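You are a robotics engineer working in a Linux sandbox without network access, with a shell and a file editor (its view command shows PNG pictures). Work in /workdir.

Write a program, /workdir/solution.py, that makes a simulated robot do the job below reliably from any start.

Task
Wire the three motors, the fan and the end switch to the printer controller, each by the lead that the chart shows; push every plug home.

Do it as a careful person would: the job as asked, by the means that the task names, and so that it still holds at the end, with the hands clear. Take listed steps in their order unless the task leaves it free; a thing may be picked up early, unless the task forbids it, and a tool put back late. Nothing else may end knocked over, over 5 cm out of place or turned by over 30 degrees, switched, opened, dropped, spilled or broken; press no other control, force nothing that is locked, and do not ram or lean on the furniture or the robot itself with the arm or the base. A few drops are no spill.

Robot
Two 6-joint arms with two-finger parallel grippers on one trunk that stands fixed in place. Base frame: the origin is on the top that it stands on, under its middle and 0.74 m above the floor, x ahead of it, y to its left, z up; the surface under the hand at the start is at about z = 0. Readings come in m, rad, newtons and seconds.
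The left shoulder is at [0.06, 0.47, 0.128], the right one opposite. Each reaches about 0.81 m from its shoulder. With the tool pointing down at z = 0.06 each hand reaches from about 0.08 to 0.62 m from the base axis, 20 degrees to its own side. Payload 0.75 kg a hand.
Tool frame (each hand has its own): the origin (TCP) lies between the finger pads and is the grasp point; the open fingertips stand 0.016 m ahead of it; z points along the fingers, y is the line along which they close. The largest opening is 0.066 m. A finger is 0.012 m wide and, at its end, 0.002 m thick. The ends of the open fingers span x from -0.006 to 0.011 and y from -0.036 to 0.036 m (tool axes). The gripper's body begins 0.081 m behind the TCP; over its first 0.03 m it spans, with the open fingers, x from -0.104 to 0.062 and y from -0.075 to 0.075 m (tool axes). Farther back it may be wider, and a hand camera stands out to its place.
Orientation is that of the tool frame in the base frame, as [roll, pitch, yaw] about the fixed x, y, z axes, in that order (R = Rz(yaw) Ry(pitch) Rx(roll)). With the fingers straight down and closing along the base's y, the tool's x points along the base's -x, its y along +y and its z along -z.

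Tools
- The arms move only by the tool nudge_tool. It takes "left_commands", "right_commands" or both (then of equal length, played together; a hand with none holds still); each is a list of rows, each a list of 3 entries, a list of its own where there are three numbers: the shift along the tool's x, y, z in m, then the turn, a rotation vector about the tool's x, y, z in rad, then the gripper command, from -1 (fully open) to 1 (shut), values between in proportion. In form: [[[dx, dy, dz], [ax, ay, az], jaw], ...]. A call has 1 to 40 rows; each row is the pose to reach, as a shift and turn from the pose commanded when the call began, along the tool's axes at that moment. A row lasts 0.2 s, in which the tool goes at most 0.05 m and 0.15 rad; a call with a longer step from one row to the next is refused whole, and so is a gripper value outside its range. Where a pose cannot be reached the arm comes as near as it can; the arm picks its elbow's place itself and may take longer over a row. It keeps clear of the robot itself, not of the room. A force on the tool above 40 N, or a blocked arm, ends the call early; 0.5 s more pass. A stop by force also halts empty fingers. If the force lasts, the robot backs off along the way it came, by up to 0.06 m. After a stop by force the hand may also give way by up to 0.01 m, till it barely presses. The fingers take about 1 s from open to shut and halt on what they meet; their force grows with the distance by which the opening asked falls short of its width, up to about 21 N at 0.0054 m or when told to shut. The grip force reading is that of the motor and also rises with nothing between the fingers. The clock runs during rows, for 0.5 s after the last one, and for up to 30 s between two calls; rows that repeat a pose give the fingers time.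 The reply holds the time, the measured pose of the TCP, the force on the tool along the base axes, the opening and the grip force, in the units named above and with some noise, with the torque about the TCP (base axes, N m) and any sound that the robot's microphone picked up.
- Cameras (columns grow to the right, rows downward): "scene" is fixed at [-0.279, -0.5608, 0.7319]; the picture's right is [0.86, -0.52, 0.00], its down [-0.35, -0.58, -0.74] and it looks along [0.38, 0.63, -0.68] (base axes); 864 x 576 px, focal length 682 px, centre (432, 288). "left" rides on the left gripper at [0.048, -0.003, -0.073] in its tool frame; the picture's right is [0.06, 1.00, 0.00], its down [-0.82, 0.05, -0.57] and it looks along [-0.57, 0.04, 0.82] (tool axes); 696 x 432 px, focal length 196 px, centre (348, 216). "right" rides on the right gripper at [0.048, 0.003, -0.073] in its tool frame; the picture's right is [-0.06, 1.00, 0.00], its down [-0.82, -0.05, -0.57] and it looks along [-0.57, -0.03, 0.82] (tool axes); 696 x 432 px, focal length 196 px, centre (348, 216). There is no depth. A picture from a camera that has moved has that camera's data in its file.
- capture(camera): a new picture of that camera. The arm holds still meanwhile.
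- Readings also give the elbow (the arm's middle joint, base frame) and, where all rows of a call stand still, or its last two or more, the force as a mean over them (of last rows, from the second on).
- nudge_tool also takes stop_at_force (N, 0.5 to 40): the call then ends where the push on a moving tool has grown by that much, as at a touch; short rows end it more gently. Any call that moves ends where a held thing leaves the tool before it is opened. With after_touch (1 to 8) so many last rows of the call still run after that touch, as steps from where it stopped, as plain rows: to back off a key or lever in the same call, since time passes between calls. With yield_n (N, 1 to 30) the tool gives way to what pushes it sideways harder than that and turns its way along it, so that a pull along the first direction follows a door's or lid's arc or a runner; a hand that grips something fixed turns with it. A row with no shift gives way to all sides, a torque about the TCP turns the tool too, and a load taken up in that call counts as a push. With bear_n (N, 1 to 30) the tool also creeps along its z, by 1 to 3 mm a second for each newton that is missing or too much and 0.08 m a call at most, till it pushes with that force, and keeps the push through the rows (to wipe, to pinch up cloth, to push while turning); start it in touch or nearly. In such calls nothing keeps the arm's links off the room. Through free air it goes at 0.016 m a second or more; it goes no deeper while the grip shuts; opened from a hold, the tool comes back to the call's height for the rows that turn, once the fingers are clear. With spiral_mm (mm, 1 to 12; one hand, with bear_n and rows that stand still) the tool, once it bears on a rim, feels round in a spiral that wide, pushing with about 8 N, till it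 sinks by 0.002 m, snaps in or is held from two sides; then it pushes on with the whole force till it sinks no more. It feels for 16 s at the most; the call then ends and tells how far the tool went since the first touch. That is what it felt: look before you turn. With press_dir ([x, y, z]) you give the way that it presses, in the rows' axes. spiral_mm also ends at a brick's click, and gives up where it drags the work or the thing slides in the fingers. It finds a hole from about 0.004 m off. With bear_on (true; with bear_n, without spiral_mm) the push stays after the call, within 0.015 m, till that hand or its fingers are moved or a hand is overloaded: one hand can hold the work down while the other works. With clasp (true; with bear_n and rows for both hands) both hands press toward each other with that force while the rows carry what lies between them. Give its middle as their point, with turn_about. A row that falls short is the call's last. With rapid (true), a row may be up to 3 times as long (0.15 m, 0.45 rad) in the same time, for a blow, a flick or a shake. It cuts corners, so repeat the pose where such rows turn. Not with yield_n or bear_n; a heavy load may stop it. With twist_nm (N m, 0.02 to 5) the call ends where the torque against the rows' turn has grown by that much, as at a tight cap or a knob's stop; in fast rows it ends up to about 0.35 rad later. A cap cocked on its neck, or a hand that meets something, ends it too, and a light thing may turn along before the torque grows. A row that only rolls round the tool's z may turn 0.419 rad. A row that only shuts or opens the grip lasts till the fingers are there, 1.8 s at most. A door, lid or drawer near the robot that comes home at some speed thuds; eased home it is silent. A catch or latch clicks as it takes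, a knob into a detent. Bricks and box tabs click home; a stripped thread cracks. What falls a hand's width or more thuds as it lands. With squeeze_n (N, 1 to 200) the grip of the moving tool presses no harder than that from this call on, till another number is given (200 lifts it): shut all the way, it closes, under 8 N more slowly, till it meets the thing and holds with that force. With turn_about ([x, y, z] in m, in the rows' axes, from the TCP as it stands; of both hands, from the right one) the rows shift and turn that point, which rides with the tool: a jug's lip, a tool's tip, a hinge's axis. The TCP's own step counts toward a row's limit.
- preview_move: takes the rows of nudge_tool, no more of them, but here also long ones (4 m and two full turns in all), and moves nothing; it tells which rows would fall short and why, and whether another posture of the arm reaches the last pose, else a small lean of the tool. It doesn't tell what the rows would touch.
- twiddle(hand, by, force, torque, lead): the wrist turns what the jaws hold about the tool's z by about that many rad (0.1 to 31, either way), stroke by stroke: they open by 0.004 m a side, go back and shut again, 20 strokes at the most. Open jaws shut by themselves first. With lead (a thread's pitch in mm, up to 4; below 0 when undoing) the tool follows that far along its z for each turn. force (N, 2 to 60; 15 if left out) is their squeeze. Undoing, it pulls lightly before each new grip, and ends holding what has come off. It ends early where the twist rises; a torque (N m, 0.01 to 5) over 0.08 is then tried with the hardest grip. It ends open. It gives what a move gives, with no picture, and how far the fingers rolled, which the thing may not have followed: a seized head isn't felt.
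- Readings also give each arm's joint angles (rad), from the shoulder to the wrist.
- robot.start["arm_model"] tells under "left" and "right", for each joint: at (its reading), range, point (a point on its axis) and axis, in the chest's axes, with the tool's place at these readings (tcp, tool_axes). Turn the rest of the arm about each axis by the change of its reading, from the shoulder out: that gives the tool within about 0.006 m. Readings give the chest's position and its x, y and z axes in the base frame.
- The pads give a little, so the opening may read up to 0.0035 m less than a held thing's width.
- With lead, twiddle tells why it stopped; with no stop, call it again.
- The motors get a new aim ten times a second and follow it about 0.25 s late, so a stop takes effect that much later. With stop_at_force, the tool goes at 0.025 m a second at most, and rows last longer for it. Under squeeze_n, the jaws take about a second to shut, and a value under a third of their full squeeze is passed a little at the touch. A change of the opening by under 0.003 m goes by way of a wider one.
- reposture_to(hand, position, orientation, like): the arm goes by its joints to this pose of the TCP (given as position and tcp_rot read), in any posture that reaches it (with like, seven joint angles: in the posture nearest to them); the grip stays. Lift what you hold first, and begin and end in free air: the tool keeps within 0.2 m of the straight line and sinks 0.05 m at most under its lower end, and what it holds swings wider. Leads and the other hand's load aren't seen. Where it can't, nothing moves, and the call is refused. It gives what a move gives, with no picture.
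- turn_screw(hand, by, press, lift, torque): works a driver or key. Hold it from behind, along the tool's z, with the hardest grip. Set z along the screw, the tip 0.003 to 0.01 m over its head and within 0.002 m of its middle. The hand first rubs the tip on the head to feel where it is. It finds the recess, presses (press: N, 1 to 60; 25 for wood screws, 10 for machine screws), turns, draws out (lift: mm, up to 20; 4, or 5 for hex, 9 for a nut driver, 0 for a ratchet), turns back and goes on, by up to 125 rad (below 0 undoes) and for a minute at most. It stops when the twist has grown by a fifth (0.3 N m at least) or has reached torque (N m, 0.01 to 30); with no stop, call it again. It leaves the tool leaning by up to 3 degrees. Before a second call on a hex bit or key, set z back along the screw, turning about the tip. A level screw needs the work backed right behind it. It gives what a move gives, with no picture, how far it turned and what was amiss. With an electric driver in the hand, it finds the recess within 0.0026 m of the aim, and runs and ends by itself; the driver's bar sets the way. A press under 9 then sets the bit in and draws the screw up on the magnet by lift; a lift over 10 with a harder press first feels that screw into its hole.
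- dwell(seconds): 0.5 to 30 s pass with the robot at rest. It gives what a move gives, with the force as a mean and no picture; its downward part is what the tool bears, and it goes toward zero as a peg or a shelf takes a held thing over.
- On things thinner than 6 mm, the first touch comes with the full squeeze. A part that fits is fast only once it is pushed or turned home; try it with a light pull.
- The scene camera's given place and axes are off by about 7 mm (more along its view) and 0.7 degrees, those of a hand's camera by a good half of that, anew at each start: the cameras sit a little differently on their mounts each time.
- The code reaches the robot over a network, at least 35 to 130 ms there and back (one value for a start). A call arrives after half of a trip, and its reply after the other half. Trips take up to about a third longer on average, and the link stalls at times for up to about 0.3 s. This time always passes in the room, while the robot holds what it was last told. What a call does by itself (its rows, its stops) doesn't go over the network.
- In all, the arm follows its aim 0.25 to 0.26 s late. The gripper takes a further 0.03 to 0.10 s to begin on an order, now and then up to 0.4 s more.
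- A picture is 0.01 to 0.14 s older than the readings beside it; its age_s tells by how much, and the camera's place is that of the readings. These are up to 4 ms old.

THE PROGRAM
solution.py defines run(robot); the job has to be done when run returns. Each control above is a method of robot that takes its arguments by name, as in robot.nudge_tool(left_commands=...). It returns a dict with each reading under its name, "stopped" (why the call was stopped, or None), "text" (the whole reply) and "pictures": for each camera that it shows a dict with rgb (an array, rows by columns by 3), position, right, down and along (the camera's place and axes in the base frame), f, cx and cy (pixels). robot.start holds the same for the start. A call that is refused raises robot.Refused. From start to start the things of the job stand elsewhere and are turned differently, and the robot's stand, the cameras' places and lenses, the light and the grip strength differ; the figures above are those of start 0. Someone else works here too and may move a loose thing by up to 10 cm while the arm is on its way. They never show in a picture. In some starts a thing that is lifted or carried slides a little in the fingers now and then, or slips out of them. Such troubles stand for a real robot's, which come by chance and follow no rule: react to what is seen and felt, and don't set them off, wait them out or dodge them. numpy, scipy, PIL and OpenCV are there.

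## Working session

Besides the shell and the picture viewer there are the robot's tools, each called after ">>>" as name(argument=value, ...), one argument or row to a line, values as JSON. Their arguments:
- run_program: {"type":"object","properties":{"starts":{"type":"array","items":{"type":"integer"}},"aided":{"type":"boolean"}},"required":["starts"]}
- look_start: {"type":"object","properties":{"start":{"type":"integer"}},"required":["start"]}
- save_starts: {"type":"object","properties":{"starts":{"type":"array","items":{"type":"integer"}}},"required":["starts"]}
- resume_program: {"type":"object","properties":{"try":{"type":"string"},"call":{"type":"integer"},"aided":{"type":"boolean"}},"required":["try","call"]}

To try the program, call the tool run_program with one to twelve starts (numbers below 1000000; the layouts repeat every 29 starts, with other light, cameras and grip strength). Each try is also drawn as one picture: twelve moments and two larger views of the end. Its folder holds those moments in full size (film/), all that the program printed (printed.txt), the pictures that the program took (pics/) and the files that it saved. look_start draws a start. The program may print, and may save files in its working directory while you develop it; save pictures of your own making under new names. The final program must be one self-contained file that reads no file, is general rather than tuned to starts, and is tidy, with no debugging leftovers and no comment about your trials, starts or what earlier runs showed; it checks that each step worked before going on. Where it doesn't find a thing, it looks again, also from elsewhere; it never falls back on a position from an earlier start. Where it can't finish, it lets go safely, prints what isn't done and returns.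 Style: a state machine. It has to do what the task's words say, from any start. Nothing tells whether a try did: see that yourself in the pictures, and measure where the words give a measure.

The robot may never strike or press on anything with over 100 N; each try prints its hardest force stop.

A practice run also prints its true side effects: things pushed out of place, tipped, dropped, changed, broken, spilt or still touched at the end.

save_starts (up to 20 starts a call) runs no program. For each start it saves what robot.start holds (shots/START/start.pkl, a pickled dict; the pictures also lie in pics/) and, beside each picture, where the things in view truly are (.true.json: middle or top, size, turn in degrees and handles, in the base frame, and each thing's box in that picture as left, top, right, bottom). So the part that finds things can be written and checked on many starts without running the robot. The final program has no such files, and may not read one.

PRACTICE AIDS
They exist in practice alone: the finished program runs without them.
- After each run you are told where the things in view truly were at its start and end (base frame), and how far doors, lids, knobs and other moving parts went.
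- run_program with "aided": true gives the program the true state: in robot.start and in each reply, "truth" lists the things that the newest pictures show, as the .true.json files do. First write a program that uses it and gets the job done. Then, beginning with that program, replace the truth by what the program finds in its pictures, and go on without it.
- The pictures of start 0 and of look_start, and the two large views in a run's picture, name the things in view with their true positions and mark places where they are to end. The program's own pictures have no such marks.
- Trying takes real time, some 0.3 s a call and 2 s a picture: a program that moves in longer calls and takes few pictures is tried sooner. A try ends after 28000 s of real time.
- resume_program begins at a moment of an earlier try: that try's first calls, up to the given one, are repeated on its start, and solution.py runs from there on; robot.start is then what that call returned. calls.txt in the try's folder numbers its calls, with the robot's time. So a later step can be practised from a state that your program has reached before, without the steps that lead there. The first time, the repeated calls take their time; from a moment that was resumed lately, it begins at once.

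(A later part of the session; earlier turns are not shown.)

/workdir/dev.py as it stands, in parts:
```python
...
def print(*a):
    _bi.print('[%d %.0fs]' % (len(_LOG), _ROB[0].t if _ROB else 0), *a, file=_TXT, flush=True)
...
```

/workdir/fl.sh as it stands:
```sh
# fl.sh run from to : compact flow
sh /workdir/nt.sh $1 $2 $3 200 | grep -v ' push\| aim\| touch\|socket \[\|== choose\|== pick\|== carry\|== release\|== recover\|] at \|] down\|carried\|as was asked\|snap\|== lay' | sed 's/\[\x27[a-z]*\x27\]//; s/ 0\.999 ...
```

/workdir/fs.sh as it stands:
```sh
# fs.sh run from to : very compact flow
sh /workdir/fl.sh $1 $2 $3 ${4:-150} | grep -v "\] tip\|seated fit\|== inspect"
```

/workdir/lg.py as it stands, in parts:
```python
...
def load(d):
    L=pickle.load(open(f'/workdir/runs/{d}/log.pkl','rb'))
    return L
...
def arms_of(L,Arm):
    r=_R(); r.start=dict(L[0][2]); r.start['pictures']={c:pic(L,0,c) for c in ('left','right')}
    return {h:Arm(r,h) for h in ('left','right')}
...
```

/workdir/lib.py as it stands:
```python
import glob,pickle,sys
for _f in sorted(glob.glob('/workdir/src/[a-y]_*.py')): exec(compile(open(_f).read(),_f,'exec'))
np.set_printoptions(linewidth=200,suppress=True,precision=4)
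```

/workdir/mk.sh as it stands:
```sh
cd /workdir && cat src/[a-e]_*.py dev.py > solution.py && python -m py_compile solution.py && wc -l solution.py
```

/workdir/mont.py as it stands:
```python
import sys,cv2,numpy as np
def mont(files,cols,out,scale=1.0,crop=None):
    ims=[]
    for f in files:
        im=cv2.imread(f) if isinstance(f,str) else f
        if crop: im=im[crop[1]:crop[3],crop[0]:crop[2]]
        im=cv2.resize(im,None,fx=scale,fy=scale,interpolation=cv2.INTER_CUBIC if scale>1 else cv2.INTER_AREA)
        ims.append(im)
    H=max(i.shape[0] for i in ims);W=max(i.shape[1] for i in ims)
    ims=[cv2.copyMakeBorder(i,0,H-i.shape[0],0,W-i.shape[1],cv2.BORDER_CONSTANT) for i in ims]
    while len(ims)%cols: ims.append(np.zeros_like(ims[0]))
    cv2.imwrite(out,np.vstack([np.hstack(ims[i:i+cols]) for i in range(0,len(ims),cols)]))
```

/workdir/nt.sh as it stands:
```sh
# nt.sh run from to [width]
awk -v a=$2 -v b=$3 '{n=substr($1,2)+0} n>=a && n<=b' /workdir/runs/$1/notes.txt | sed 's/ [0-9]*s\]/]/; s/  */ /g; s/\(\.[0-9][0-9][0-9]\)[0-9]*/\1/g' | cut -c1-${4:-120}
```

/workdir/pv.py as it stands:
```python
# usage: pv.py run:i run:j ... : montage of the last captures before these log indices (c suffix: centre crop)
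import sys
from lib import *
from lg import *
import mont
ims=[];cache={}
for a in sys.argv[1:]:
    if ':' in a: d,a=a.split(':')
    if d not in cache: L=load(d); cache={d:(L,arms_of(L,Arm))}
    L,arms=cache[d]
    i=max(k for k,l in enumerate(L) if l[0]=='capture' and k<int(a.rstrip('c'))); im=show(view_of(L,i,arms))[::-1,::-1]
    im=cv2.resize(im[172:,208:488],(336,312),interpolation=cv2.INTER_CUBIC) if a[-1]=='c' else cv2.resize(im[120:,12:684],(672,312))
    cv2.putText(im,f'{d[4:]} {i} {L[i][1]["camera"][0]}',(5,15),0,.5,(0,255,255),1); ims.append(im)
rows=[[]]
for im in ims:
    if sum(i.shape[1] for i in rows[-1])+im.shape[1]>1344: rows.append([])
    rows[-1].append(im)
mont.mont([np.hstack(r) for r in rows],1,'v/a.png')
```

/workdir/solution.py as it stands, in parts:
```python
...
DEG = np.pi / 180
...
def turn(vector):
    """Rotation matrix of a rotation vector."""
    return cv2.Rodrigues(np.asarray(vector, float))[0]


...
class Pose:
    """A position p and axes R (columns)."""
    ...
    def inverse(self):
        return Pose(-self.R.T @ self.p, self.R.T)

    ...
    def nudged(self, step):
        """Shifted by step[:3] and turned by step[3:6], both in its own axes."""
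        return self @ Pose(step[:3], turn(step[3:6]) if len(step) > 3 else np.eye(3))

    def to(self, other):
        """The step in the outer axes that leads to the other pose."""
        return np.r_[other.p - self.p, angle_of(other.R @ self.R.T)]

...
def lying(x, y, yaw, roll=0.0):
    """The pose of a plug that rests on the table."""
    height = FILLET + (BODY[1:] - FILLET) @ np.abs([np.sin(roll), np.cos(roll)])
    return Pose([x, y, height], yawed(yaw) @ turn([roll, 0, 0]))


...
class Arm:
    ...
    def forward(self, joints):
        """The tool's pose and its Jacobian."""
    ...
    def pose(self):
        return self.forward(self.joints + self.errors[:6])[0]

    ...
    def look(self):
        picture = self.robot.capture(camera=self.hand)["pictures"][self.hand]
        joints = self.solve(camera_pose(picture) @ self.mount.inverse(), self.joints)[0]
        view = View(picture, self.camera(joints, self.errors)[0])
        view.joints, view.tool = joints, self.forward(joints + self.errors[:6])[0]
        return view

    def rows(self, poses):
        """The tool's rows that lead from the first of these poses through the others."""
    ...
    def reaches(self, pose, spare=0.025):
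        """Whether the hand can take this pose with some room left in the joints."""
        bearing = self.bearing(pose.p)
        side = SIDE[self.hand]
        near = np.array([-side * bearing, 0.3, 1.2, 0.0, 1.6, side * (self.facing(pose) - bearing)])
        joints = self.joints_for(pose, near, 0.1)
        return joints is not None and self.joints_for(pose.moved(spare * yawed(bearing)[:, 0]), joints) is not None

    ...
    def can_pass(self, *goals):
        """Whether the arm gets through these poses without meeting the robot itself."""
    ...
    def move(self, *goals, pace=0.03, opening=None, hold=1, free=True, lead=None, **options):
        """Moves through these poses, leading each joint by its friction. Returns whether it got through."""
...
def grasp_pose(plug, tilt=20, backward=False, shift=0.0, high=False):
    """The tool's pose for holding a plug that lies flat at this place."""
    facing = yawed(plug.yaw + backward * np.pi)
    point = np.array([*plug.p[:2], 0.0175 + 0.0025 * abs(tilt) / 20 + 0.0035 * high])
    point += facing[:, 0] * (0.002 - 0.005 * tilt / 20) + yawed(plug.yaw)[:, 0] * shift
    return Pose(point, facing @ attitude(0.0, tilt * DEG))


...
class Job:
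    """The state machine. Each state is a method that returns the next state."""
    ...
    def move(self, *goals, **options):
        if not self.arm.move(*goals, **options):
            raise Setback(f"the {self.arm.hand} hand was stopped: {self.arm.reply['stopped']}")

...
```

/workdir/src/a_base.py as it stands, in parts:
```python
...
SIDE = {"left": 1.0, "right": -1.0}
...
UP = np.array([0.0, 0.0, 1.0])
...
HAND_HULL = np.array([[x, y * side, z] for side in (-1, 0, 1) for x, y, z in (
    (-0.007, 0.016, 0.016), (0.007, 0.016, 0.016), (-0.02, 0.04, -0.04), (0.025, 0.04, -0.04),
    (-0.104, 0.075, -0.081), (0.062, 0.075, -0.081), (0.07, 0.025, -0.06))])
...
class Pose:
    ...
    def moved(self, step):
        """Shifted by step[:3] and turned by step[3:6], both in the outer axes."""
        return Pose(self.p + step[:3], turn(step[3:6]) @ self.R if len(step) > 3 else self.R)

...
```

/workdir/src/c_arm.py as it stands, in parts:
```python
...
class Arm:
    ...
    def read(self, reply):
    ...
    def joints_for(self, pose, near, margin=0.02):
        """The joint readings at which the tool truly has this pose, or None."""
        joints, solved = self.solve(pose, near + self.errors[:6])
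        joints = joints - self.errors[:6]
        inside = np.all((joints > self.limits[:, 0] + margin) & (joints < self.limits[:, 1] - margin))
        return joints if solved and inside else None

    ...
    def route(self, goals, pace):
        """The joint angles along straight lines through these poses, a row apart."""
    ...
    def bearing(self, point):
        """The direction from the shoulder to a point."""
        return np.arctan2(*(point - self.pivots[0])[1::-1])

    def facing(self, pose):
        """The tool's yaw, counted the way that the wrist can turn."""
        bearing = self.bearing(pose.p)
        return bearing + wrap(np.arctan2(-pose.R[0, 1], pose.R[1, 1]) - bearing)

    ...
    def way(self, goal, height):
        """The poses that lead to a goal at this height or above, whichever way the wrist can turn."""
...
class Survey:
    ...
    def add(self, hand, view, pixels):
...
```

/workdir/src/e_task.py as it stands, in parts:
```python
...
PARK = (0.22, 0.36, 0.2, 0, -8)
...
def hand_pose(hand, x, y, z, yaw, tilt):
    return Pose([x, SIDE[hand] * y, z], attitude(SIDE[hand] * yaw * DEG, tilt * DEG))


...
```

```bash
cd /workdir && sh fs.sh 015_start6 310 900 150 | sed -n 1,115p
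```

```text
[317] plugs green [<green 0.157 0.182 z5.9 yaw24 s0.86>, <green 0.189 0.108 z5.9 yaw24 s0.80>] ['bo bo no ', 'bo boX no ']
[323] near <green 0.187 0.109 z5.9 yaw24 s0.60 COV> boX^ boX no 
[330] near <green 0.188 0.109 z5.2 yaw24 s0.59 COV> boX^ boX no 
[331] spot nose facing 24
[335] width 0.015 [ 0. -0.3 4.1]
[338] lay at [0.18 0. 0.006] 0.0 
[349] plugs green [<green 0.157 0.181 z5.6 yaw22 s0.71>, <green 0.175 0.025 z7.7 yaw-19 s0.67 R-90>] ['bo^ bo noX ', 'bo^ boX no ']
[352] near <green 0.177 0.023 z8.2 yaw-22 s0.76 R89> bo^ boX no 
[353] spot body facing -22
[357] width 0.010 [-0.5 0.5 5.8]
[360] lay at [ 0.164 -0.016 0.006] -56.435 AWRY
[376] plugs green [<green 0.161 0.158 z8.1 yaw56 s0.57 R-71>, <green 0.175 0.011 z8.0 yaw-39 s0.77 R-90>] ['bo^ boX noX ', 'bo boX no ']
[382] near <green 0.177 0.009 z8.5 yaw-40 s0.70 R88> bo boX no 
[383] spot body facing -40
[387] width 0.010 [0.9 1.2 3.8]
[390] lay at [ 0.164 -0.074 0.006] 0.0 AWRY
[401] plugs green [<green 0.176 0.175 z6.0 yaw60 s0.84>, <green 0.175 -0.085 z8.8 yaw-38 s0.66 R-77>] ['bo bo no ', 'bo bo noX ']
[406] near <green 0.174 -0.086 z8.3 yaw-40 s0.60 R-73> bo bo noX 
[407] spot body facing -40
[411] width 0.010 [ 0.6 -0.8 1.4]
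[414] lay at [ 0.188 -0.045 0.006] -12.374 AWRY
[425] plugs green [<green 0.183 0.172 z5.5 yaw60 s0.82>, <green 0.195 -0.053 z8.6 yaw-27 s0.89 R-77>] ['bo bo no ', 'bo bo noX ']
[428] near <green 0.195 -0.053 z8.7 yaw-29 s0.66 R-74> bo bo no 
[429] spot body facing -29
[433] width 0.010 [-1. -4.5 4.3]
[436] lay at [ 0.156 -0.078 0.006] 15.083 AWRY
[447] plugs green [<green 0.193 0.159 z7.9 yaw55 s0.76 R10>, <green 0.169 -0.093 z7.9 yaw-19 s0.72 R-88>] ['bo bo no ', 'bo bo noX ']
[450] near <green 0.170 -0.093 z8.3 yaw-17 s0.67 R-68> bo bo noX 
[451] spot body facing -17
[455] width 0.010 [ 1. -1.4 1.6]
[458] lay at [ 0.18 -0.057 0.006] 18.016 AWRY
[480] plugs green [<green 0.197 0.157 z5.8 yaw51 s0.85>, <green 0.194 -0.081 z8.2 yaw1 s0.62 R-87>] ['bo bo no ', 'bo^ bo noX ']
[485] near <green 0.196 -0.080 z3.5 yaw-4 s0.43> bo bo noX 
[486] spot body facing -4
[490] width 0.010 [ 0.4 -0.3 3.8]
[493] lay at [ 0.18 -0.03 0.006] -77.592 AWRY
[504] plugs green [<green 0.202 0.152 z5.8 yaw49 s0.83>, <green 0.187 -0.030 z7.9 yaw-56 s0.82 R88>] ['bo bo no ', 'bo bo no ']
[507] near <green 0.187 -0.029 z9.3 yaw-57 s0.67 R-90> bo bo no 
[508] spot body facing -57
[512] width 0.010 [1.6 4. 4.9]
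[515] lay at [ 0.148 -0.04 0.006] -89.530 AWRY
[526] plugs green [<green 0.205 0.153 z5.4 yaw44 s0.84>, <green 0.150 -0.045 z8.1 yaw-69 s0.81 R-87>] ['bo bo no ', 'bo bo no ']
[529] near <green 0.150 -0.045 z8.4 yaw-71 s0.67 R-90> bo bo no 
[530] spot body facing -71
[534] width 0.010 [-0.3 0.1 1.5]
[537] lay at [ 0.188 -0.031 0.006] -52.796 AWRY
[559] plugs blue [<blue 0.129 0.369 z6.2 yaw36 s0.86>, <blue 0.178 0.305 z6.0 yaw38 s0.83>] ['bo bo no ', 'bo bo no ']
[562] near <blue 0.177 0.305 z6.1 yaw38 s0.82> bo bo no 
[563] spot body facing 38
[567] width 0.014 [-0.4 -1.1 3.8]
[568] held [ 2.382 -0.461 13.618] [-0.042 0.951 37.534] -0.292
[573] == insert  4 left
[576] held [ 2.433 -0.449 13.672] [0.365 1.142 1.03 ] 0.979 -0.292
[598] plugs blue [<blue 0.133 0.307 z5.8 yaw85 s0.81 R8>] ['bo bo no ']
[601] near <blue 0.133 0.307 z6.1 yaw83 s0.81> bo bo no 
[602] spot body facing 83
[606] width 0.015 [-0.3 -0.8 5. ]
[607] held [ 2.686 -0.24 13.171] [-0.433 0.885 83.062] -0.314
[612] == insert  1 left
[615] held [ 2.811 -0.372 13.106] [ 0.049 -0.022 1.163] -0.313
[631] plugs green [<green 0.209 0.154 z6.0 yaw40 s0.84>, <green 0.190 -0.033 z7.9 yaw-46 s0.72 R-88>] ['bo^ bo noX ', 'bo bo no ']
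[636] near <green 0.189 -0.032 z8.5 yaw-47 s0.71 R-89> bo bo no 
[637] spot body facing -47
[641] width 0.010 [-0.2 2.1 3.9]
[644] lay at [ 0.148 -0.044 0.006] -67.539 AWRY
[655] plugs green [<green 0.208 0.152 z5.7 yaw40 s0.82>, <green 0.148 -0.046 z6.3 yaw-63 s0.83>] ['bo bo noX ', 'bo bo no ']
[658] near <green 0.149 -0.045 z8.1 yaw-65 s0.60 R-80> bo bo no 
[659] spot body facing -65
[663] width 0.010 [0.4 3.5 5.5]
[666] lay at [ 0.188 -0.032 0.006] -45.234 AWRY
[677] plugs green [<green 0.208 0.150 z5.6 yaw38 s0.84>, <green 0.188 -0.034 z8.1 yaw-42 s0.89 R86>] ['bo bo noX ', 'bo bo no ']
[680] near <green 0.190 -0.033 z8.6 yaw-42 s0.72 R-77> bo bo no 
[681] spot body facing -42
[685] width 0.010 [0.1 4.3 6.1]
[688] lay at [ 0.164 -0.063 0.006] -92.208 AWRY
[699] plugs green [<green 0.208 0.149 z5.5 yaw43 s0.83>, <green 0.166 -0.072 z9.4 yaw-68 s0.78 R69>] ['bo bo noX ', 'bo bo no ']
[702] near <green 0.169 -0.070 z9.4 yaw-72 s0.63 R-89> bo bo no 
[703] spot body facing -72
[707] width 0.010 [0.4 2.7 5.4]
[710] lay at [ 0.196 -0.041 0.006] -77.902 AWRY
[721] plugs green [<green 0.209 0.148 z5.6 yaw47 s0.84>, <green 0.198 -0.045 z8.0 yaw-63 s0.86 R88>] ['bo bo noX ', 'bo bo noX ']
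[724] near <green 0.199 -0.043 z9.4 yaw-64 s0.61 R-89> bo bo no 
[725] spot body facing -64
[729] width 0.010 [ 0.6 -1.4 3.7]
[732] lay at [ 0.156 -0.014 0.006] 19.671 AWRY
[743] plugs green [<green 0.215 0.151 z5.7 yaw41 s0.83>, <green 0.173 -0.051 z6.7 yaw-18 s0.88 R9>] ['bo bo noX ', 'bo bo no ']
[746] near <green 0.174 -0.051 z9.5 yaw-18 s0.80 R-57> bo bo no 
[748] rolled -40.0
[748] spot body facing -18
[754] unwind
[761] plugs green [<green 0.217 0.150 z6.0 yaw41 s0.85>, <green 0.175 -0.054 z6.5 yaw-14 s0.87>] ['bo bo noX ', 'bo bo no ']
[766] near <green 0.174 -0.052 z9.5 yaw-17 s0.78 R-57> bo bo no 
[767] spot boot facing -17
[771] width 0.004 [0.4 3. 5.6]
[774] lay at [ 0.172 -0.011 0.006] -57.888 
[785] plugs green [<green 0.218 0.144 z5.6 yaw35 s0.83>, <green 0.178 -0.011 z6.7 yaw-41 s0.88 R10>] ['bo bo noX ', 'bo bo no ']
[788] near <green 0.180 -0.011 z9.6 yaw-41 s0.79 R-59> bo bo no 
[789] spot body facing -41
[793] width 0.011 [-1.4 -5.2 4.3]
[796] lay at [ 0.148 -0.042 0.006] 15.969 AWRY
[807] plugs green [<green 0.218 0.140 z5.8 yaw29 s0.85>, <green 0.171 -0.075 z6.9 yaw-20 s0.89 R8>] ['bo bo no ', 'bo bo no ']
[810] near <green 0.171 -0.074 z9.4 yaw-20 s0.79 R-54> bo bo no 
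[812] rolled -40.0
[812] spot body facing -20
[850] == press  2 left
[855] width 0.014 [ 0.1 -1.8 4.6]
[870] == press  0 left
[875] width 0.014 [-0.8 -0.8 4.5]
[886] Not plugged in: Z port, Z motor
[886] cpu 242.338
```

```bash
cd /workdir && python pv.py 015_start6:317 349 425 631 743 807; ls runs/015_start6 runs/015_start6/film | head -40; sh nt.sh 015_start6 746 756 200
```

```text
runs/015_start6:
calls.txt
film
film.png
log.pkl
notes.txt
pics
printed.txt
solution.py

runs/015_start6/film:
00_0s.png
01_41s.png
02_85s.png
03_141s.png
04_202s.png
05_280s.png
06_392s.png
07_543s.png
08_711s.png
09_880s.png
10_1029s.png
11_1173s.png
[746] near <green 0.174 -0.051 z9.5 yaw-18 s0.80 R-57> bo bo no 
[748] rolled -40.0
[748] spot body facing -18
[750] << nudge_tool ["stopped in row 2 (right hand): the force on the tool changed by as much as was asked; the commanded pose now lies on the row's line, as far along as the tool got"]
[750] Setback: the right hand was stopped: stopped in row 2 (right hand): the force on the tool changed by as much as was asked; the commanded pose now lies on the row's line, as far along as the tool
[750] == recover ['green'] 7 right
[754] == choose ['green'] 7 right
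[754] unwind
```

View /workdir/v/a.png

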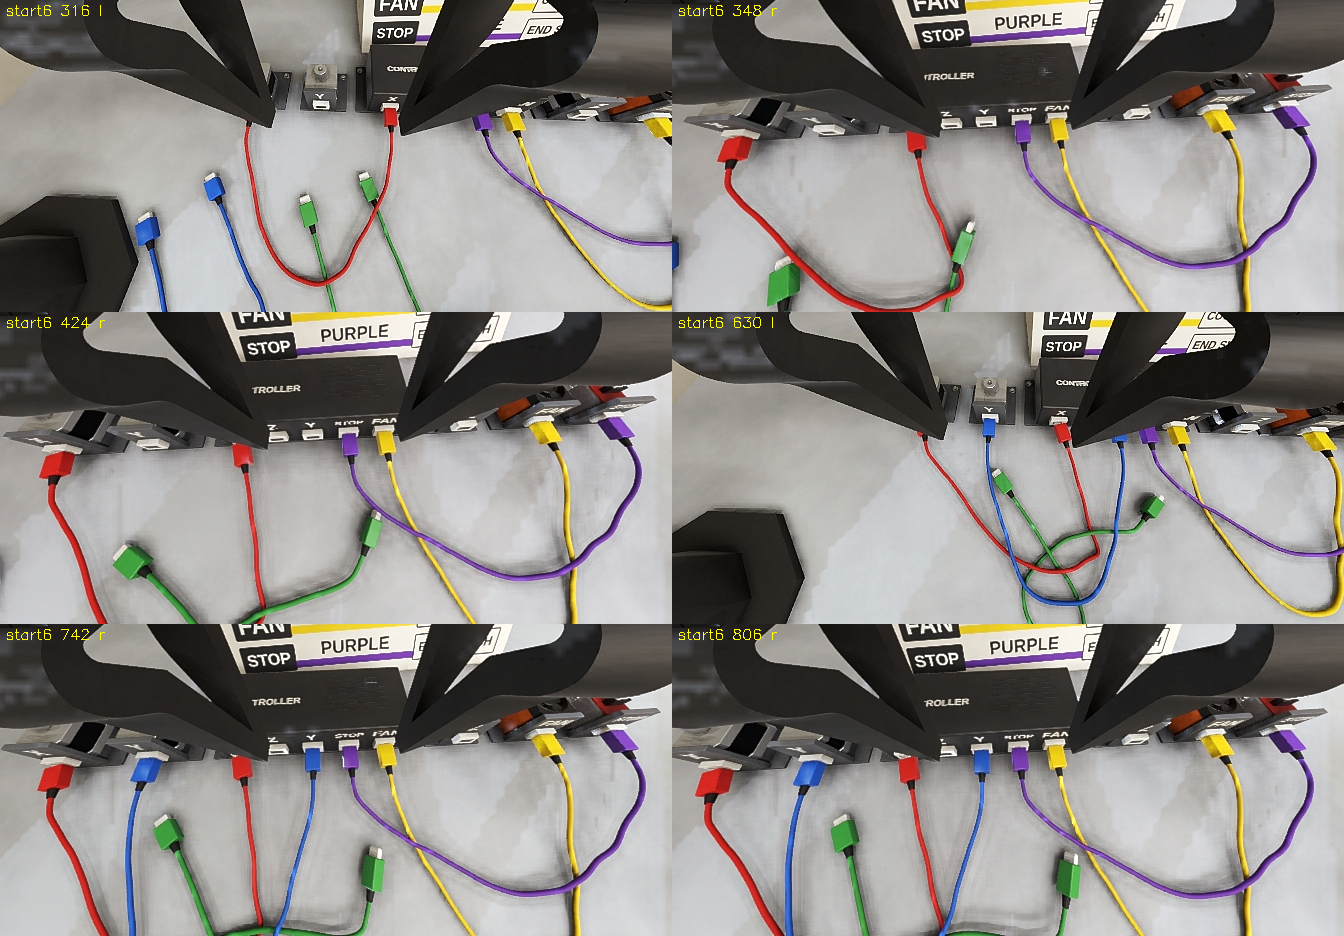

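```bash
cd /workdir && python -c "
import cv2,numpy as np
fs=['00_0s','06_392s','07_543s','11_1173s']
ims=[cv2.imread(f'runs/015_start6/film/{f}.png') for f in fs]
print(ims[0].shape)
ims=[cv2.resize(i[int(.2*i.shape[0]):int(.85*i.shape[0]),int(.1*i.shape[1]):int(.85*i.shape[1])],(672,388),interpolation=cv2.INTER_CUBIC) for i in ims]
cv2.imwrite('v/a.png',np.vstack([np.hstack(ims[:2]),np.hstack(ims[2:])]))
"; python pv.py 015_start6:48 >/dev/null; cp v/a.png v/b.png; python -c "
import cv2,numpy as np
fs=['00_0s','06_392s','07_543s','11_1173s']
ims=[cv2.imread(f'/workdir/runs/015_start6/film/{f}.png') for f in fs]
ims=[cv2.resize(i[int(.2*i.shape[0]):int(.85*i.shape[0]),int(.1*i.shape[1]):int(.85*i.shape[1])],(672,388),interpolation=cv2.INTER_CUBIC) for i in ims]
cv2.imwrite('/workdir/v/a.png',np.vstack([np.hstack(ims[:2]),np.hstack(ims[2:])]))
"
```

```text
(400, 640, 3)
```

View /workdir/v/a.png

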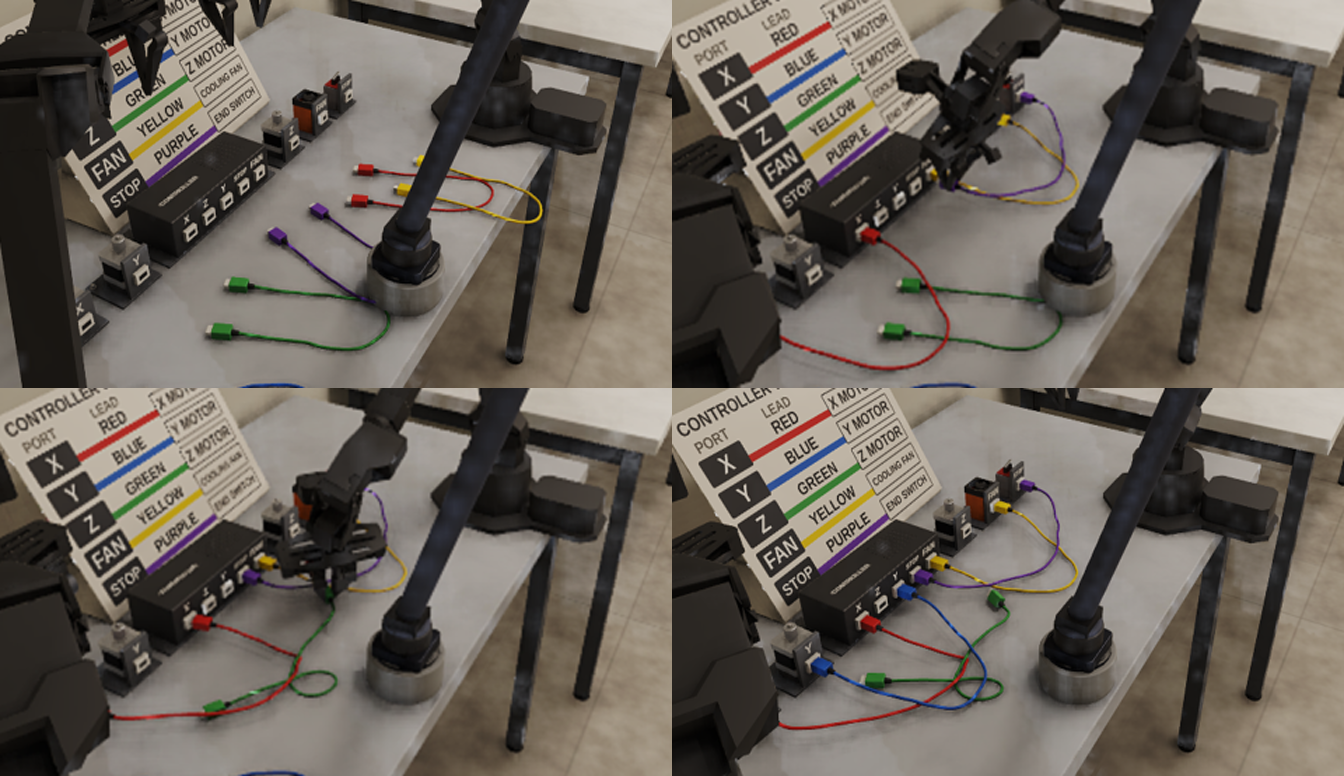

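```bash
cd /workdir && ls shots | tr '\n' ' '; python - <<'E'
import json,glob,numpy as np
for s in sorted(int(d.split('/')[-1]) for d in glob.glob('shots/*') if d.split('/')[-1].isdigit()):
    P={}
    for f in glob.glob(f'shots/{s}/pics/*.true.json'):
        T=json.load(open(f))
        T=T if isinstance(T,list) else T.get('things',T)
        for x in T:
            c=x.get('centre') or x.get('middle')
            if c is None: continue
            P.setdefault(x['name'],set()).add(tuple(np.round(c[:2],2)))
    out=[]
    for c in ('blue','green','purple','red','yellow'):
        out.append(c[0]+' '+' '.join('%.2f,%.2f'%p for p in sorted(P.get(c+' plug',[]),key=lambda p:-p[1])))
    k=[n for n in P if 'ontroller' in n and 'chart' not in n]
    print(s,' | '.join(out),[list(P[n])[0][1].item() for n in k][:1])
E
for s in 2 4 7 8 9 12; do echo $s $(grep -c AWRY runs/015_start$s/notes.txt) $(grep -c rolled runs/015_start$s/notes.txt); done
```

```text
0 1 10 11 12 13 14 15 16 17 18 19 2 3 4 5 6 7 8 9 0 b 0.18,0.36 0.20,0.28 | g 0.20,0.22 0.19,0.15 | p 0.21,0.07 0.24,-0.01 | r 0.18,-0.02 0.19,-0.10 | y 0.14,-0.24 0.11,-0.32 []
1 b 0.25,0.36 0.21,0.29 | g 0.15,0.28 0.18,0.21 | p 0.20,0.12 0.17,0.05 | r 0.17,-0.08 0.14,-0.15 | y 0.18,-0.20 0.18,-0.28 []
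2 b 0.24,0.30 0.24,0.22 | g 0.12,0.14 0.11,0.06 | p 0.20,-0.08 0.21,-0.15 | r 0.14,-0.10 0.10,-0.17 | y 0.13,-0.21 0.13,-0.29 []
3 b 0.13,0.29 | g 0.19,0.19 0.20,0.11 | p 0.22,0.04 0.25,-0.04 | r 0.25,-0.10 0.24,-0.18 | y 0.10,-0.16 0.07,-0.24 []
4 b 0.31,0.45 0.27,0.39 | g 0.15,0.22 0.16,0.16 | p 0.21,0.10 0.21,0.02 | r 0.16,-0.10 0.19,-0.17 | y 0.23,-0.27 0.21,-0.35 []
5 b 0.18,0.38 0.15,0.30 | g 0.23,0.32 0.24,0.24 | p 0.16,0.06 0.17,-0.02 | r 0.26,-0.10 0.26,-0.18 | y 0.16,-0.23 0.13,-0.31 []
6 b 0.13,0.37 0.18,0.30 | g 0.16,0.18 0.19,0.11 | p 0.20,0.00 0.18,-0.07 | r 0.14,-0.12 0.17,-0.20 | y 0.09,-0.18 0.10,-0.26 []
7 b 0.19,0.35 0.14,0.28 | g 0.20,0.19 0.20,0.12 | p 0.21,0.07 0.17,0.00 | r 0.10,0.00 0.09,-0.08 | y 0.12,-0.26 0.08,-0.32 []
8 b 0.06,0.30 0.07,0.22 | g 0.20,0.19 0.16,0.12 | p 0.18,0.06 0.23,-0.00 | r 0.23,-0.12 0.20,-0.19 | y 0.21,-0.32 0.21,-0.40 []
9 b 0.24,0.32 0.25,0.24 | g 0.19,0.18 0.22,0.11 | p 0.25,-0.03 0.26,-0.11 | r 0.14,0.01 0.13,-0.08 | y 0.12,-0.26 0.13,-0.34 []
10 b 0.20,0.34 0.18,0.26 | g 0.25,0.17 0.23,0.09 | p 0.17,0.01 0.15,-0.07 | r 0.24,-0.01 0.22,-0.09 | y 0.18,-0.26 0.22,-0.33 []
11 b 0.23,0.23 0.21,0.15 | g 0.12,0.15 0.13,0.07 | p 0.23,0.03 0.22,-0.04 | r 0.25,-0.15 0.23,-0.22 | y 0.17,-0.25 0.22,-0.31 []
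12 b 0.07,0.25 0.09,0.17 | g 0.12,0.08 0.10,0.01 | p 0.22,0.04 0.21,-0.04 | r 0.21,-0.10 0.21,-0.18 | y 0.24,-0.27 0.23,-0.35 []
13 b 0.13,0.23 0.09,0.16 | g 0.24,0.13 0.23,0.05 | p 0.18,0.06 0.19,-0.02 | r 0.22,-0.08 0.23,-0.15 | y 0.19,-0.25 0.23,-0.32 []
14 b 0.09,0.33 0.13,0.26 | g 0.15,0.18 0.11,0.11 | p 0.19,0.02 0.22,-0.05 | r 0.13,-0.06 0.13,-0.14 | y 0.23,-0.15 0.23,-0.23 []
15 b 0.24,0.33 0.20,0.26 | g 0.19,0.16 0.17,0.08 | p 0.17,0.01 0.15,-0.07 | r 0.25,0.00 0.22,-0.07 | y 0.16,-0.30 0.18,-0.38 []
16 b 0.23,0.37 0.21,0.29 | g 0.24,0.24 0.26,0.16 | p 0.16,0.01 0.20,-0.06 | r 0.13,-0.09 0.16,-0.17 | y 0.18,-0.25 0.12,-0.31 []
17 b 0.21,0.40 0.23,0.32 | g 0.18,0.18 0.23,0.12 | p 0.22,0.06 0.22,-0.01 | r 0.21,-0.17 0.25,-0.24 | y 0.17,-0.27 0.16,-0.35 []
18 b 0.25,0.36 0.22,0.28 | g 0.19,0.21 0.22,0.13 | p 0.24,0.07 0.25,-0.01 | r 0.14,0.00 0.16,-0.08 | y 0.13,-0.22 []
19 b 0.07,0.24 0.05,0.17 | g 0.14,0.20 0.13,0.14 | p 0.22,0.03 0.17,-0.04 | r 0.25,-0.16 0.23,-0.24 | y 0.16,-0.15 0.17,-0.23 []
2 0 0
4 0 0
7 0 0
8 1 0
9 0 2
12 0 1
```

```bash
cd /workdir && cat lg.py | head -40; python - <<'E'
from lib import *
from lg import *
L=load('015_start6'); arms=arms_of(L,Arm); a=arms['right']
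for i in list(range(745,754))+list(range(811,816)):
    n,kw,rep,st=L[i]
    if n=='nudge_tool':
        a.errors=st[1]; a.read(rep); p=a.pose
        print(i,len(kw['right_commands']),kw.get('stop_at_force'),p.p.round(4),'z',p.R[:,2].round(2),'y',p.R[:,1].round(2),'F',a.force,'T',rep['right_ft_torque'],'w',a.width,'hull min z',p(HAND_HULL)[:,2].round(3).tolist()[:7],p(HAND_HULL)[:,2].round(3).tolist()[14:],a.joints.round(2))
    else: print(i,n,rep.get('text','')[:150] if n=='preview_move' else '')
E
```

```text
import pickle,cv2,numpy as np
def load(d):
    L=pickle.load(open(f'/workdir/runs/{d}/log.pkl','rb'))
    return L
def pic(L,i,cam=None):
    P=L[i][2]['pictures']; cam=cam or list(P)[0]
    p=dict(P[cam]); p['rgb']=cv2.imdecode(np.frombuffer(p['rgb'],np.uint8),1); return p
class _R: pass
def arms_of(L,Arm):
    r=_R(); r.start=dict(L[0][2]); r.start['pictures']={c:pic(L,0,c) for c in ('left','right')}
    return {h:Arm(r,h) for h in ('left','right')}
def view_of(L,i,arms):
    h=L[i][1]['camera']; a=arms[h]; a.errors=L[i][3][('left','right').index(h)].copy()
    for j in range(i,-1,-1):
        if h+'_position' in L[j][2]: a.read(L[j][2]); break
    a.robot.capture=lambda camera:{'pictures':{camera:pic(L,i,camera)}}
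    return a.look()
def show(v,S=1): return cv2.resize((v.rgb[...,::-1]*200).clip(0,255).astype(np.uint8),None,fx=S,fy=S,interpolation=cv2.INTER_CUBIC)
def wire(im,v,pose,half,S=1,col=(0,255,0),mid=(0,0,0)):
    import itertools
    C=np.array(list(itertools.product((-1,1),repeat=3)))*half+mid; P=(v.project(pose(C))*S*16-8).astype(int)
    for a in range(8):
        for b in (1,2,4):
            if not a&b: cv2.line(im,tuple(map(int,P[a])),tuple(map(int,P[a|b])),col,1,cv2.LINE_AA,4)
745 capture 
746 preview_move every row is in reach
747 preview_move every row is in reach
748 8 25 [ 0.1766 -0.0287  0.0361] z [ 0.14 -0.68 -0.72] y [ 0.22  0.73 -0.64] F [ -3.5 -13.5   0.2] T [0.2, 0.04, 0.04] w 0.022 hull min z [0.037, 0.033, 0.096, 0.084, 0.169, 0.127, 0.078] [0.016, 0.012, 0.044, 0.033, 0.073, 0.031, 0.046] [ 1.39  1.03  0.72 -0.23  2.14  1.5 ]
749 2 14 [ 0.1767 -0.0323  0.0308] z [ 0.14 -0.68 -0.72] y [ 0.23  0.73 -0.64] F [ -1.6 -13.6   0.6] T [0.2, -0.08, 0.04] w 0.022 hull min z [0.031, 0.028, 0.091, 0.079, 0.164, 0.121, 0.072] [0.011, 0.007, 0.039, 0.027, 0.068, 0.025, 0.04] [ 1.39  1.02  0.76 -0.23  2.11  1.52]
750 2 None [ 0.1767 -0.0322  0.0308] z [ 0.14 -0.68 -0.72] y [ 0.23  0.73 -0.64] F [ -3.  -12.4  -0.2] T [0.16, -0.02, 0.03] w 0.022 hull min z [0.031, 0.028, 0.091, 0.079, 0.164, 0.121, 0.072] [0.011, 0.007, 0.039, 0.027, 0.068, 0.025, 0.04] [ 1.39  1.02  0.76 -0.23  2.11  1.52]
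751 3 None [ 0.1766 -0.032   0.0307] z [ 0.14 -0.68 -0.72] y [ 0.23  0.73 -0.65] F [ -2.  -13.2   0.7] T [0.21, -0.04, 0.02] w 0.0263 hull min z [0.031, 0.028, 0.09, 0.079, 0.164, 0.121, 0.071] [0.011, 0.007, 0.039, 0.027, 0.068, 0.024, 0.039] [ 1.39  1.02  0.76 -0.23  2.12  1.52]
752 preview_move every row is in reach
753 4 None [ 0.1692 -0.0611  0.0949] z [ 0.14 -0.69 -0.71] y [ 0.24  0.72 -0.66] F [ 3.  10.6 -2.4] T [0.19, -0.03, 0.05] w 0.0263 hull min z [0.096, 0.092, 0.155, 0.143, 0.229, 0.185, 0.136] [0.075, 0.071, 0.102, 0.09, 0.13, 0.087, 0.103] [ 1.39  0.81  0.95 -0.23  2.15  1.52]
811 preview_move every row is in reach
812 8 25 [ 0.1746 -0.0521  0.0347] z [ 0.11 -0.68 -0.72] y [ 0.26  0.72 -0.64] F [ -3.5 -11.3   1.2] T [0.2, 0.04, 0.01] w 0.022 hull min z [0.035, 0.032, 0.094, 0.083, 0.168, 0.126, 0.076] [0.015, 0.011, 0.043, 0.032, 0.072, 0.029, 0.044] [ 1.37  0.91  0.95 -0.19  2.03  1.57]
813 2 14 [ 0.1735 -0.0596  0.0231] z [ 0.11 -0.69 -0.71] y [ 0.26  0.71 -0.65] F [ 1.2  2.6 -0.2] T [-0.15, -0.02, -0.02] w 0.022 hull min z [0.024, 0.02, 0.083, 0.071, 0.157, 0.113, 0.064] [0.003, -0.001, 0.031, 0.019, 0.059, 0.015, 0.031] [ 1.37  0.91  1.01 -0.19  2.    1.59]
814 2 None [ 0.1735 -0.0596  0.0231] z [ 0.11 -0.69 -0.71] y [ 0.26  0.71 -0.65] F [0.5 1.5 0.1] T [-0.12, -0.04, -0.04] w 0.022 hull min z [0.024, 0.02, 0.083, 0.071, 0.157, 0.113, 0.064] [0.003, -0.001, 0.031, 0.019, 0.059, 0.016, 0.031] [ 1.37  0.91  1.01 -0.19  2.    1.59]
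815 3 None [ 0.1731 -0.0602  0.024 ] z [ 0.11 -0.7  -0.71] y [ 0.26  0.71 -0.66] F [ 0. -1.  3.] T [0.05, -0.03, 0.02] w 0.0257 hull min z [0.025, 0.021, 0.084, 0.072, 0.158, 0.115, 0.065] [0.004, 0.0, 0.031, 0.02, 0.059, 0.016, 0.032] [ 1.37  0.91  1.01 -0.19  2.    1.58]
```

```bash
cd /workdir && cp solution.py old/solution_015.py && mkdir -p old/src_015 && cp src/*.py old/src_015/ && cat > exp_meet.py <<'E'


def run(robot):
    job = Job(robot)
    L, R = job.arms["left"], job.arms["right"]
    flat = lying(0, 0, 0)
    def rel(**k): return flat.inverse() @ grasp_pose(flat, **k)
    for name, sep, gk, tt in (("boot130", 130, dict(tilt=10, shift=-0.022), 10), ("nose110", 110, dict(tilt=-15, shift=0.019), 20), ("nose100", 100, dict(tilt=-15, shift=0.019), 20), ("nose90", 90, dict(tilt=-15, shift=0.019), 20)):
        p = [0.17, 0.0, 0.11]
        g = Pose(p, turn([-sep / 2 * DEG, 0, 0])) @ rel(**gk)
        t = Pose(p, turn([sep / 2 * DEG, 0, 0])) @ rel(tilt=tt)
        try:
            print(name, "giver", L.reaches(g), L.can_pass(g.nudged([0, 0, -0.08])), R.can_pass(t.nudged([0, 0, -0.08])))
            R.move(t.nudged([0, 0, -0.08]), opening=0.025)
            L.move(g.nudged([0, 0, -0.08]), g, opening=0.005)
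            for d in (0.045, 0.02, 0.01, 0.0):
                goal = t.nudged([0, 0, -d])
                ok = R.can_pass(goal)
                print(d, ok)
                if not ok:
                    print(robot.preview_move(right_commands=R.rows([R.forward(R.aim)[0], goal]))["text"])
                    break
                print(R.move(goal, pace=0.01), R.pose.to(goal)[:3] * 1e3, L.pose.to(g)[:3] * 1e3, R.force, R.joints, L.joints)
                if d in (0.045, 0): R.look()
            robot.capture(camera="scene")
            R.move(t.nudged([0, 0, -0.08])); L.move(g.nudged([0, 0, -0.08]))
        except Exception as e:
            print("fail", repr(e))
E
cat src/[a-e]_*.py exp_meet.py dev.py > solution.py
```

```text
(no output)
```

>>> run_program(
  starts=[6],
  aided=true,
)

```text
start 6: the program ran to its end; ended at 26 s after 35 calls; force stops 0; side effects: none; picture: runs/016_start6/film.png
truly, at the start (base frame, m): red lead middle [0.047, -0.208, 0.003]; red plug middle [0.139, -0.124, 0.006], turned -69.0 degrees; red plug middle [0.17, -0.198, 0.006], turned -68.0 degrees; blue lead middle [0.062, 0.266, 0.003]; blue plug middle [0.132, 0.368, 0.006], turned -53.0 degrees; blue plug middle [0.18, 0.304, 0.006], turned -53.0 degrees; green lead middle [0.065, 0.1, 0.003]; green plug middle [0.158, 0.181, 0.006], turned -67.0 degrees; green plug middle [0.189, 0.107, 0.006], turned -69.0 degrees; yellow lead middle [-0.024, -0.235, 0.002]; yellow plug middle [0.09, -0.182, 0.006], turned -81.0 degrees; yellow plug middle [0.096, -0.265, 0.006], turned -84.0 degrees; purple lead middle [0.076, -0.003, 0.004]; purple plug middle [0.2, 0.003, 0.006], turned -105.0 degrees; purple plug middle [0.178, -0.073, 0.006], turned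 -104.0 degrees; wiring chart middle [0.517, -0.089, 0.133], turned -87.0 degrees
truly, at the end (base frame, m): red lead middle [0.047, -0.208, 0.003]; red plug middle [0.139, -0.124, 0.006], turned -69.0 degrees; red plug middle [0.17, -0.198, 0.006], turned -68.0 degrees; blue lead middle [0.062, 0.266, 0.003]; blue plug middle [0.132, 0.368, 0.006], turned -53.0 degrees; blue plug middle [0.18, 0.304, 0.006], turned -53.0 degrees; green lead middle [0.065, 0.1, 0.003]; green plug middle [0.158, 0.181, 0.006], turned -67.0 degrees; green plug middle [0.189, 0.107, 0.006], turned -69.0 degrees; yellow lead middle [-0.024, -0.235, 0.002]; yellow plug middle [0.09, -0.182, 0.006], turned -81.0 degrees; yellow plug middle [0.096, -0.265, 0.006], turned -84.0 degrees; purple lead middle [0.076, -0.003, 0.004]; purple plug middle [0.2, 0.003, 0.006], turned -105.0 degrees; purple plug middle [0.178, -0.073, 0.006], turned -104.0 degrees; wiring chart middle [0.517, -0.089, 0.133], turned -87.0 degrees
[32 23s] True [ 0.1   -0.299 -0.001] [0.15  0.257 0.357] [-1.1 -5.4  0.2] [ 1.455  0.078  2.095 -1.055  0.31   2.517] [1.051 0.197 1.917 1.021 0.719 0.243]
```

```bash
cd /workdir && cat runs/016_start6/notes.txt | cut -c1-260; ls runs/016_start6/pics; python -c "
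from lib import *
from lg import *
L=load('016_start6'); a=arms_of(L,Arm)['left']; print(a.limits)"
```

```text
[1 0s] boot130 giver True False False
[1 0s] fail Setback("the right hand can't get to [ 0.156 -0.083  0.149]")
[2 0s] nose110 giver True True False
[2 0s] fail Setback("the right hand can't get to [ 0.14  -0.073  0.161]")
[4 0s] nose100 giver True True True
[7 6s] 0.045 True
[8 8s] True [ 0.409 -0.418  0.68 ] [ 0.95  -1.555  2.798] [-1.  -4.7 -0.6] [ 1.489 -0.084  2.242 -1.271  0.298  2.77 ] [1.033 0.193 1.98  1.197 0.701 0.036]
[10 8s] 0.02 True
[11 10s] True [-0.84  -0.022 -0.021] [ 0.95  -1.555  2.798] [-1.5 -5.8  0.7] [ 1.459  0.     2.2   -1.409  0.262  2.897] [1.033 0.193 1.98  1.197 0.701 0.036]
[12 10s] 0.01 True
[13 10s] True [ 0.18   0.077 -0.161] [ 0.95  -1.555  2.798] [-1.2 -5.2  1.5] [ 1.456  0.035  2.181 -1.472  0.261  2.955] [1.033 0.193 1.98  1.197 0.701 0.036]
[14 10s] 0.0 True
[15 12s] True [-0.2   -0.025 -0.501] [ 0.95  -1.555  2.798] [-0.4 -5.7  1.5] [ 1.447  0.069  2.16  -1.525  0.253  3.005] [1.033 0.193 1.98  1.197 0.701 0.036]
[21 15s] nose90 giver True True True
[24 17s] 0.045 True
[25 19s] True [-0.791  0.2   -0.6  ] [0.15  0.257 0.357] [-1.2 -5.4  0.3] [ 1.486 -0.074  2.161 -0.864  0.375  2.335] [1.051 0.197 1.917 1.021 0.719 0.243]
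[27 19s] 0.02 True
[28 21s] True [-1.14  -0.389 -1.011] [0.15  0.257 0.357] [-0.2 -4.2  1.2] [ 1.468  0.011  2.124 -0.969  0.341  2.438] [1.051 0.197 1.917 1.021 0.719 0.243]
[29 21s] 0.01 True
[30 22s] True [0.98  0.256 0.144] [0.15  0.257 0.357] [-0.4 -5.6  0.1] [ 1.465  0.043  2.115 -1.018  0.324  2.486] [1.051 0.197 1.917 1.021 0.719 0.243]
[31 22s] 0.0 True
[32 23s] True [ 0.1   -0.299 -0.001] [0.15  0.257 0.357] [-1.1 -5.4  0.2] [ 1.455  0.078  2.095 -1.055  0.31   2.517] [1.051 0.197 1.917 1.021 0.719 0.243]
[36 26s] cpu 1.217644968
000_left.json
000_left.png
000_right.json
000_right.png
000_scene.json
000_scene.png
009_right.json
009_right.png
017_right.json
017_right.png
018_scene.json
018_scene.png
028_right.json
028_right.png
036_right.json
036_right.png
037_scene.json
037_scene.png
[[-3.0543  3.0543]
 [-1.8151  1.2217]
 [ 0.0349  3.1067]
 [-3.0543  3.0543]
 [-1.8326  2.1991]
 [-3.0543  3.0543]]
```

```bash
cd /workdir && python -c "
import cv2,numpy as np
d='runs/016_start6/pics/'
a=[cv2.imread(d+f+'.png') for f in ('028_right','036_right','018_scene','037_scene')]
a=[cv2.resize(i,(600,372)) for i in a[:2]]+[cv2.resize(i[60:370,180:680],(600,372)) for i in a[2:]]
cv2.imwrite('v/a.png',np.vstack([np.hstack(a[:2]),np.hstack(a[2:])]))"
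```

```text
(no output)
```

View /workdir/v/a.png

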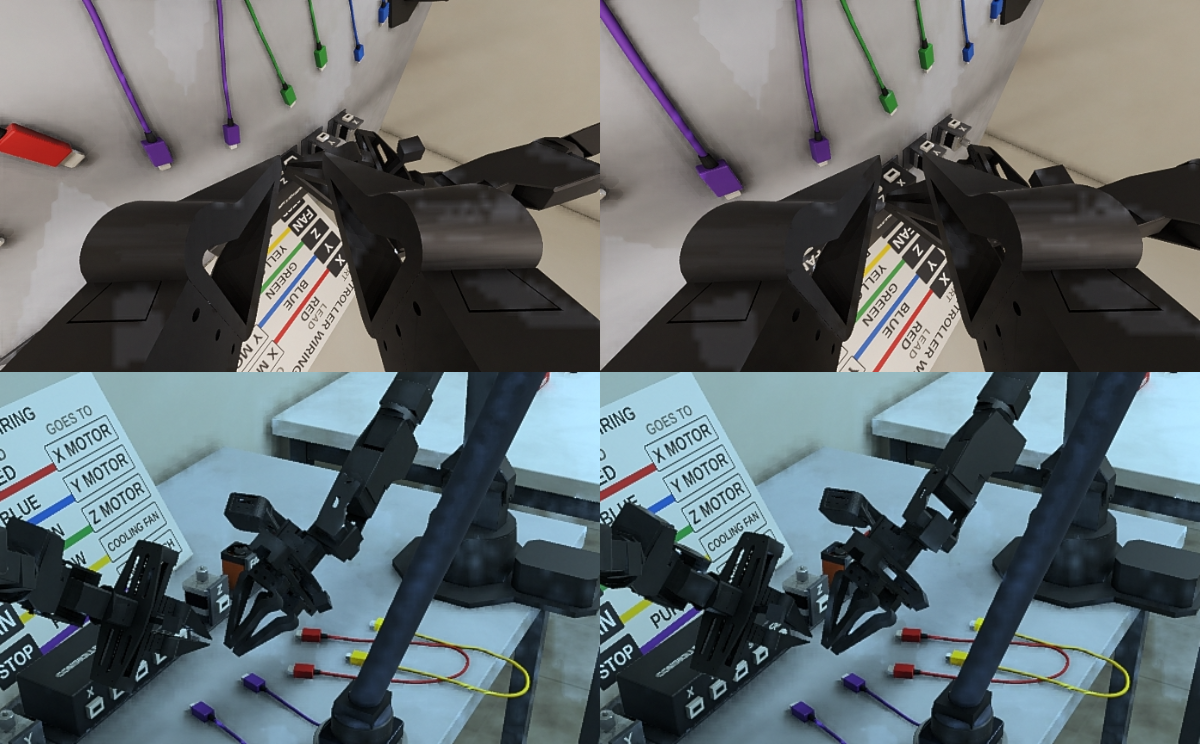

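```bash
cd /workdir && sh mk.sh >/dev/null; cat lib.py | head -8; OMP_NUM_THREADS=1 python - <<'E'
from lib import *
from lg import *
flat=lying(0,0,0)
def rel(**k): return flat.inverse() @ grasp_pose(flat, **k)
L=load('015_start6'); A=arms_of(L,Arm)
def place(a,pose):
    b=a.bearing(pose.p); s=SIDE[a.hand]
    a.joints=a.joints_for(pose,np.array([-s*b,0.3,1.2,0.0,1.6,s*(a.facing(pose)-b)]))
def chk(a,way):
    try:
        r=np.array(a.route(way,0.02)); return '%.2f/%.2f'%(np.abs(r[:,4]).min(),np.abs(np.diff(r,axis=0)).max())
    except Setback: return 'FAIL'
for x,z,pitch,tilt,lean in [(0.16,0.11,0,20,45),(0.16,0.08,0,20,45),(0.16,0.09,-10,20,48),(0.14,0.09,-10,25,48),(0.19,0.1,-15,20,48),(0.16,0.1,-15,20,50)]:
  out=[]
  for y in (-0.12,-0.05,0,0.05,0.12):
    g,t=A['left'],A['right']
    fr=Pose([x,y,z],turn([0,pitch*DEG,0])@turn([-lean*DEG,0,0])); plug=fr.nudged([0,0,0,np.pi/2,0,0])
    res=[]
    for yaw in (-70,0,70):
      place(g,grasp_pose(lying(0.17,max(y,-0.04),yaw*DEG),-15,shift=0.019).moved(0.05*UP))
      give=fr@rel(tilt=-15,shift=0.019)
      res.append(chk(g,g.way(give,0.09)+[give.nudged([0,0,-0.06])]))
    place(t,hand_pose('right',*PARK))
    tk=plug@rel(tilt=tilt,shift=-0.003)
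    out.append('y%.2f g %s t %s'%(y,min(res) if 'FAIL' not in res else res,chk(t,t.way(plug.nudged([0,0,.045])@rel(tilt=tilt),0.0)+[tk,tk.nudged([0,0,-.06])])))
  print(x,z,pitch,tilt,lean,' | '.join(out))
E
```

```text
import glob,pickle,sys
for _f in sorted(glob.glob('/workdir/src/[a-y]_*.py')): exec(compile(open(_f).read(),_f,'exec'))
np.set_printoptions(linewidth=200,suppress=True,precision=4)Traceback (most recent call last):
  File "<stdin>", line 22, in <module>
  File "/workdir/src/c_arm.py", line 156, in way
    start, end = (Pose([*pose.p[:2], max(pose.p[2], height)], pose.R) for pose in (self.pose, goal))
                                                                                   ^^^^^^^^^
  File "/workdir/src/c_arm.py", line 78, in pose
    return self.forward(self.joints + self.errors[:6])[0]
                        ~~~~~~~~~~~~^~~~~~~~~~~~~~~~~
TypeError: unsupported operand type(s) for +: 'NoneType' and 'float'
```

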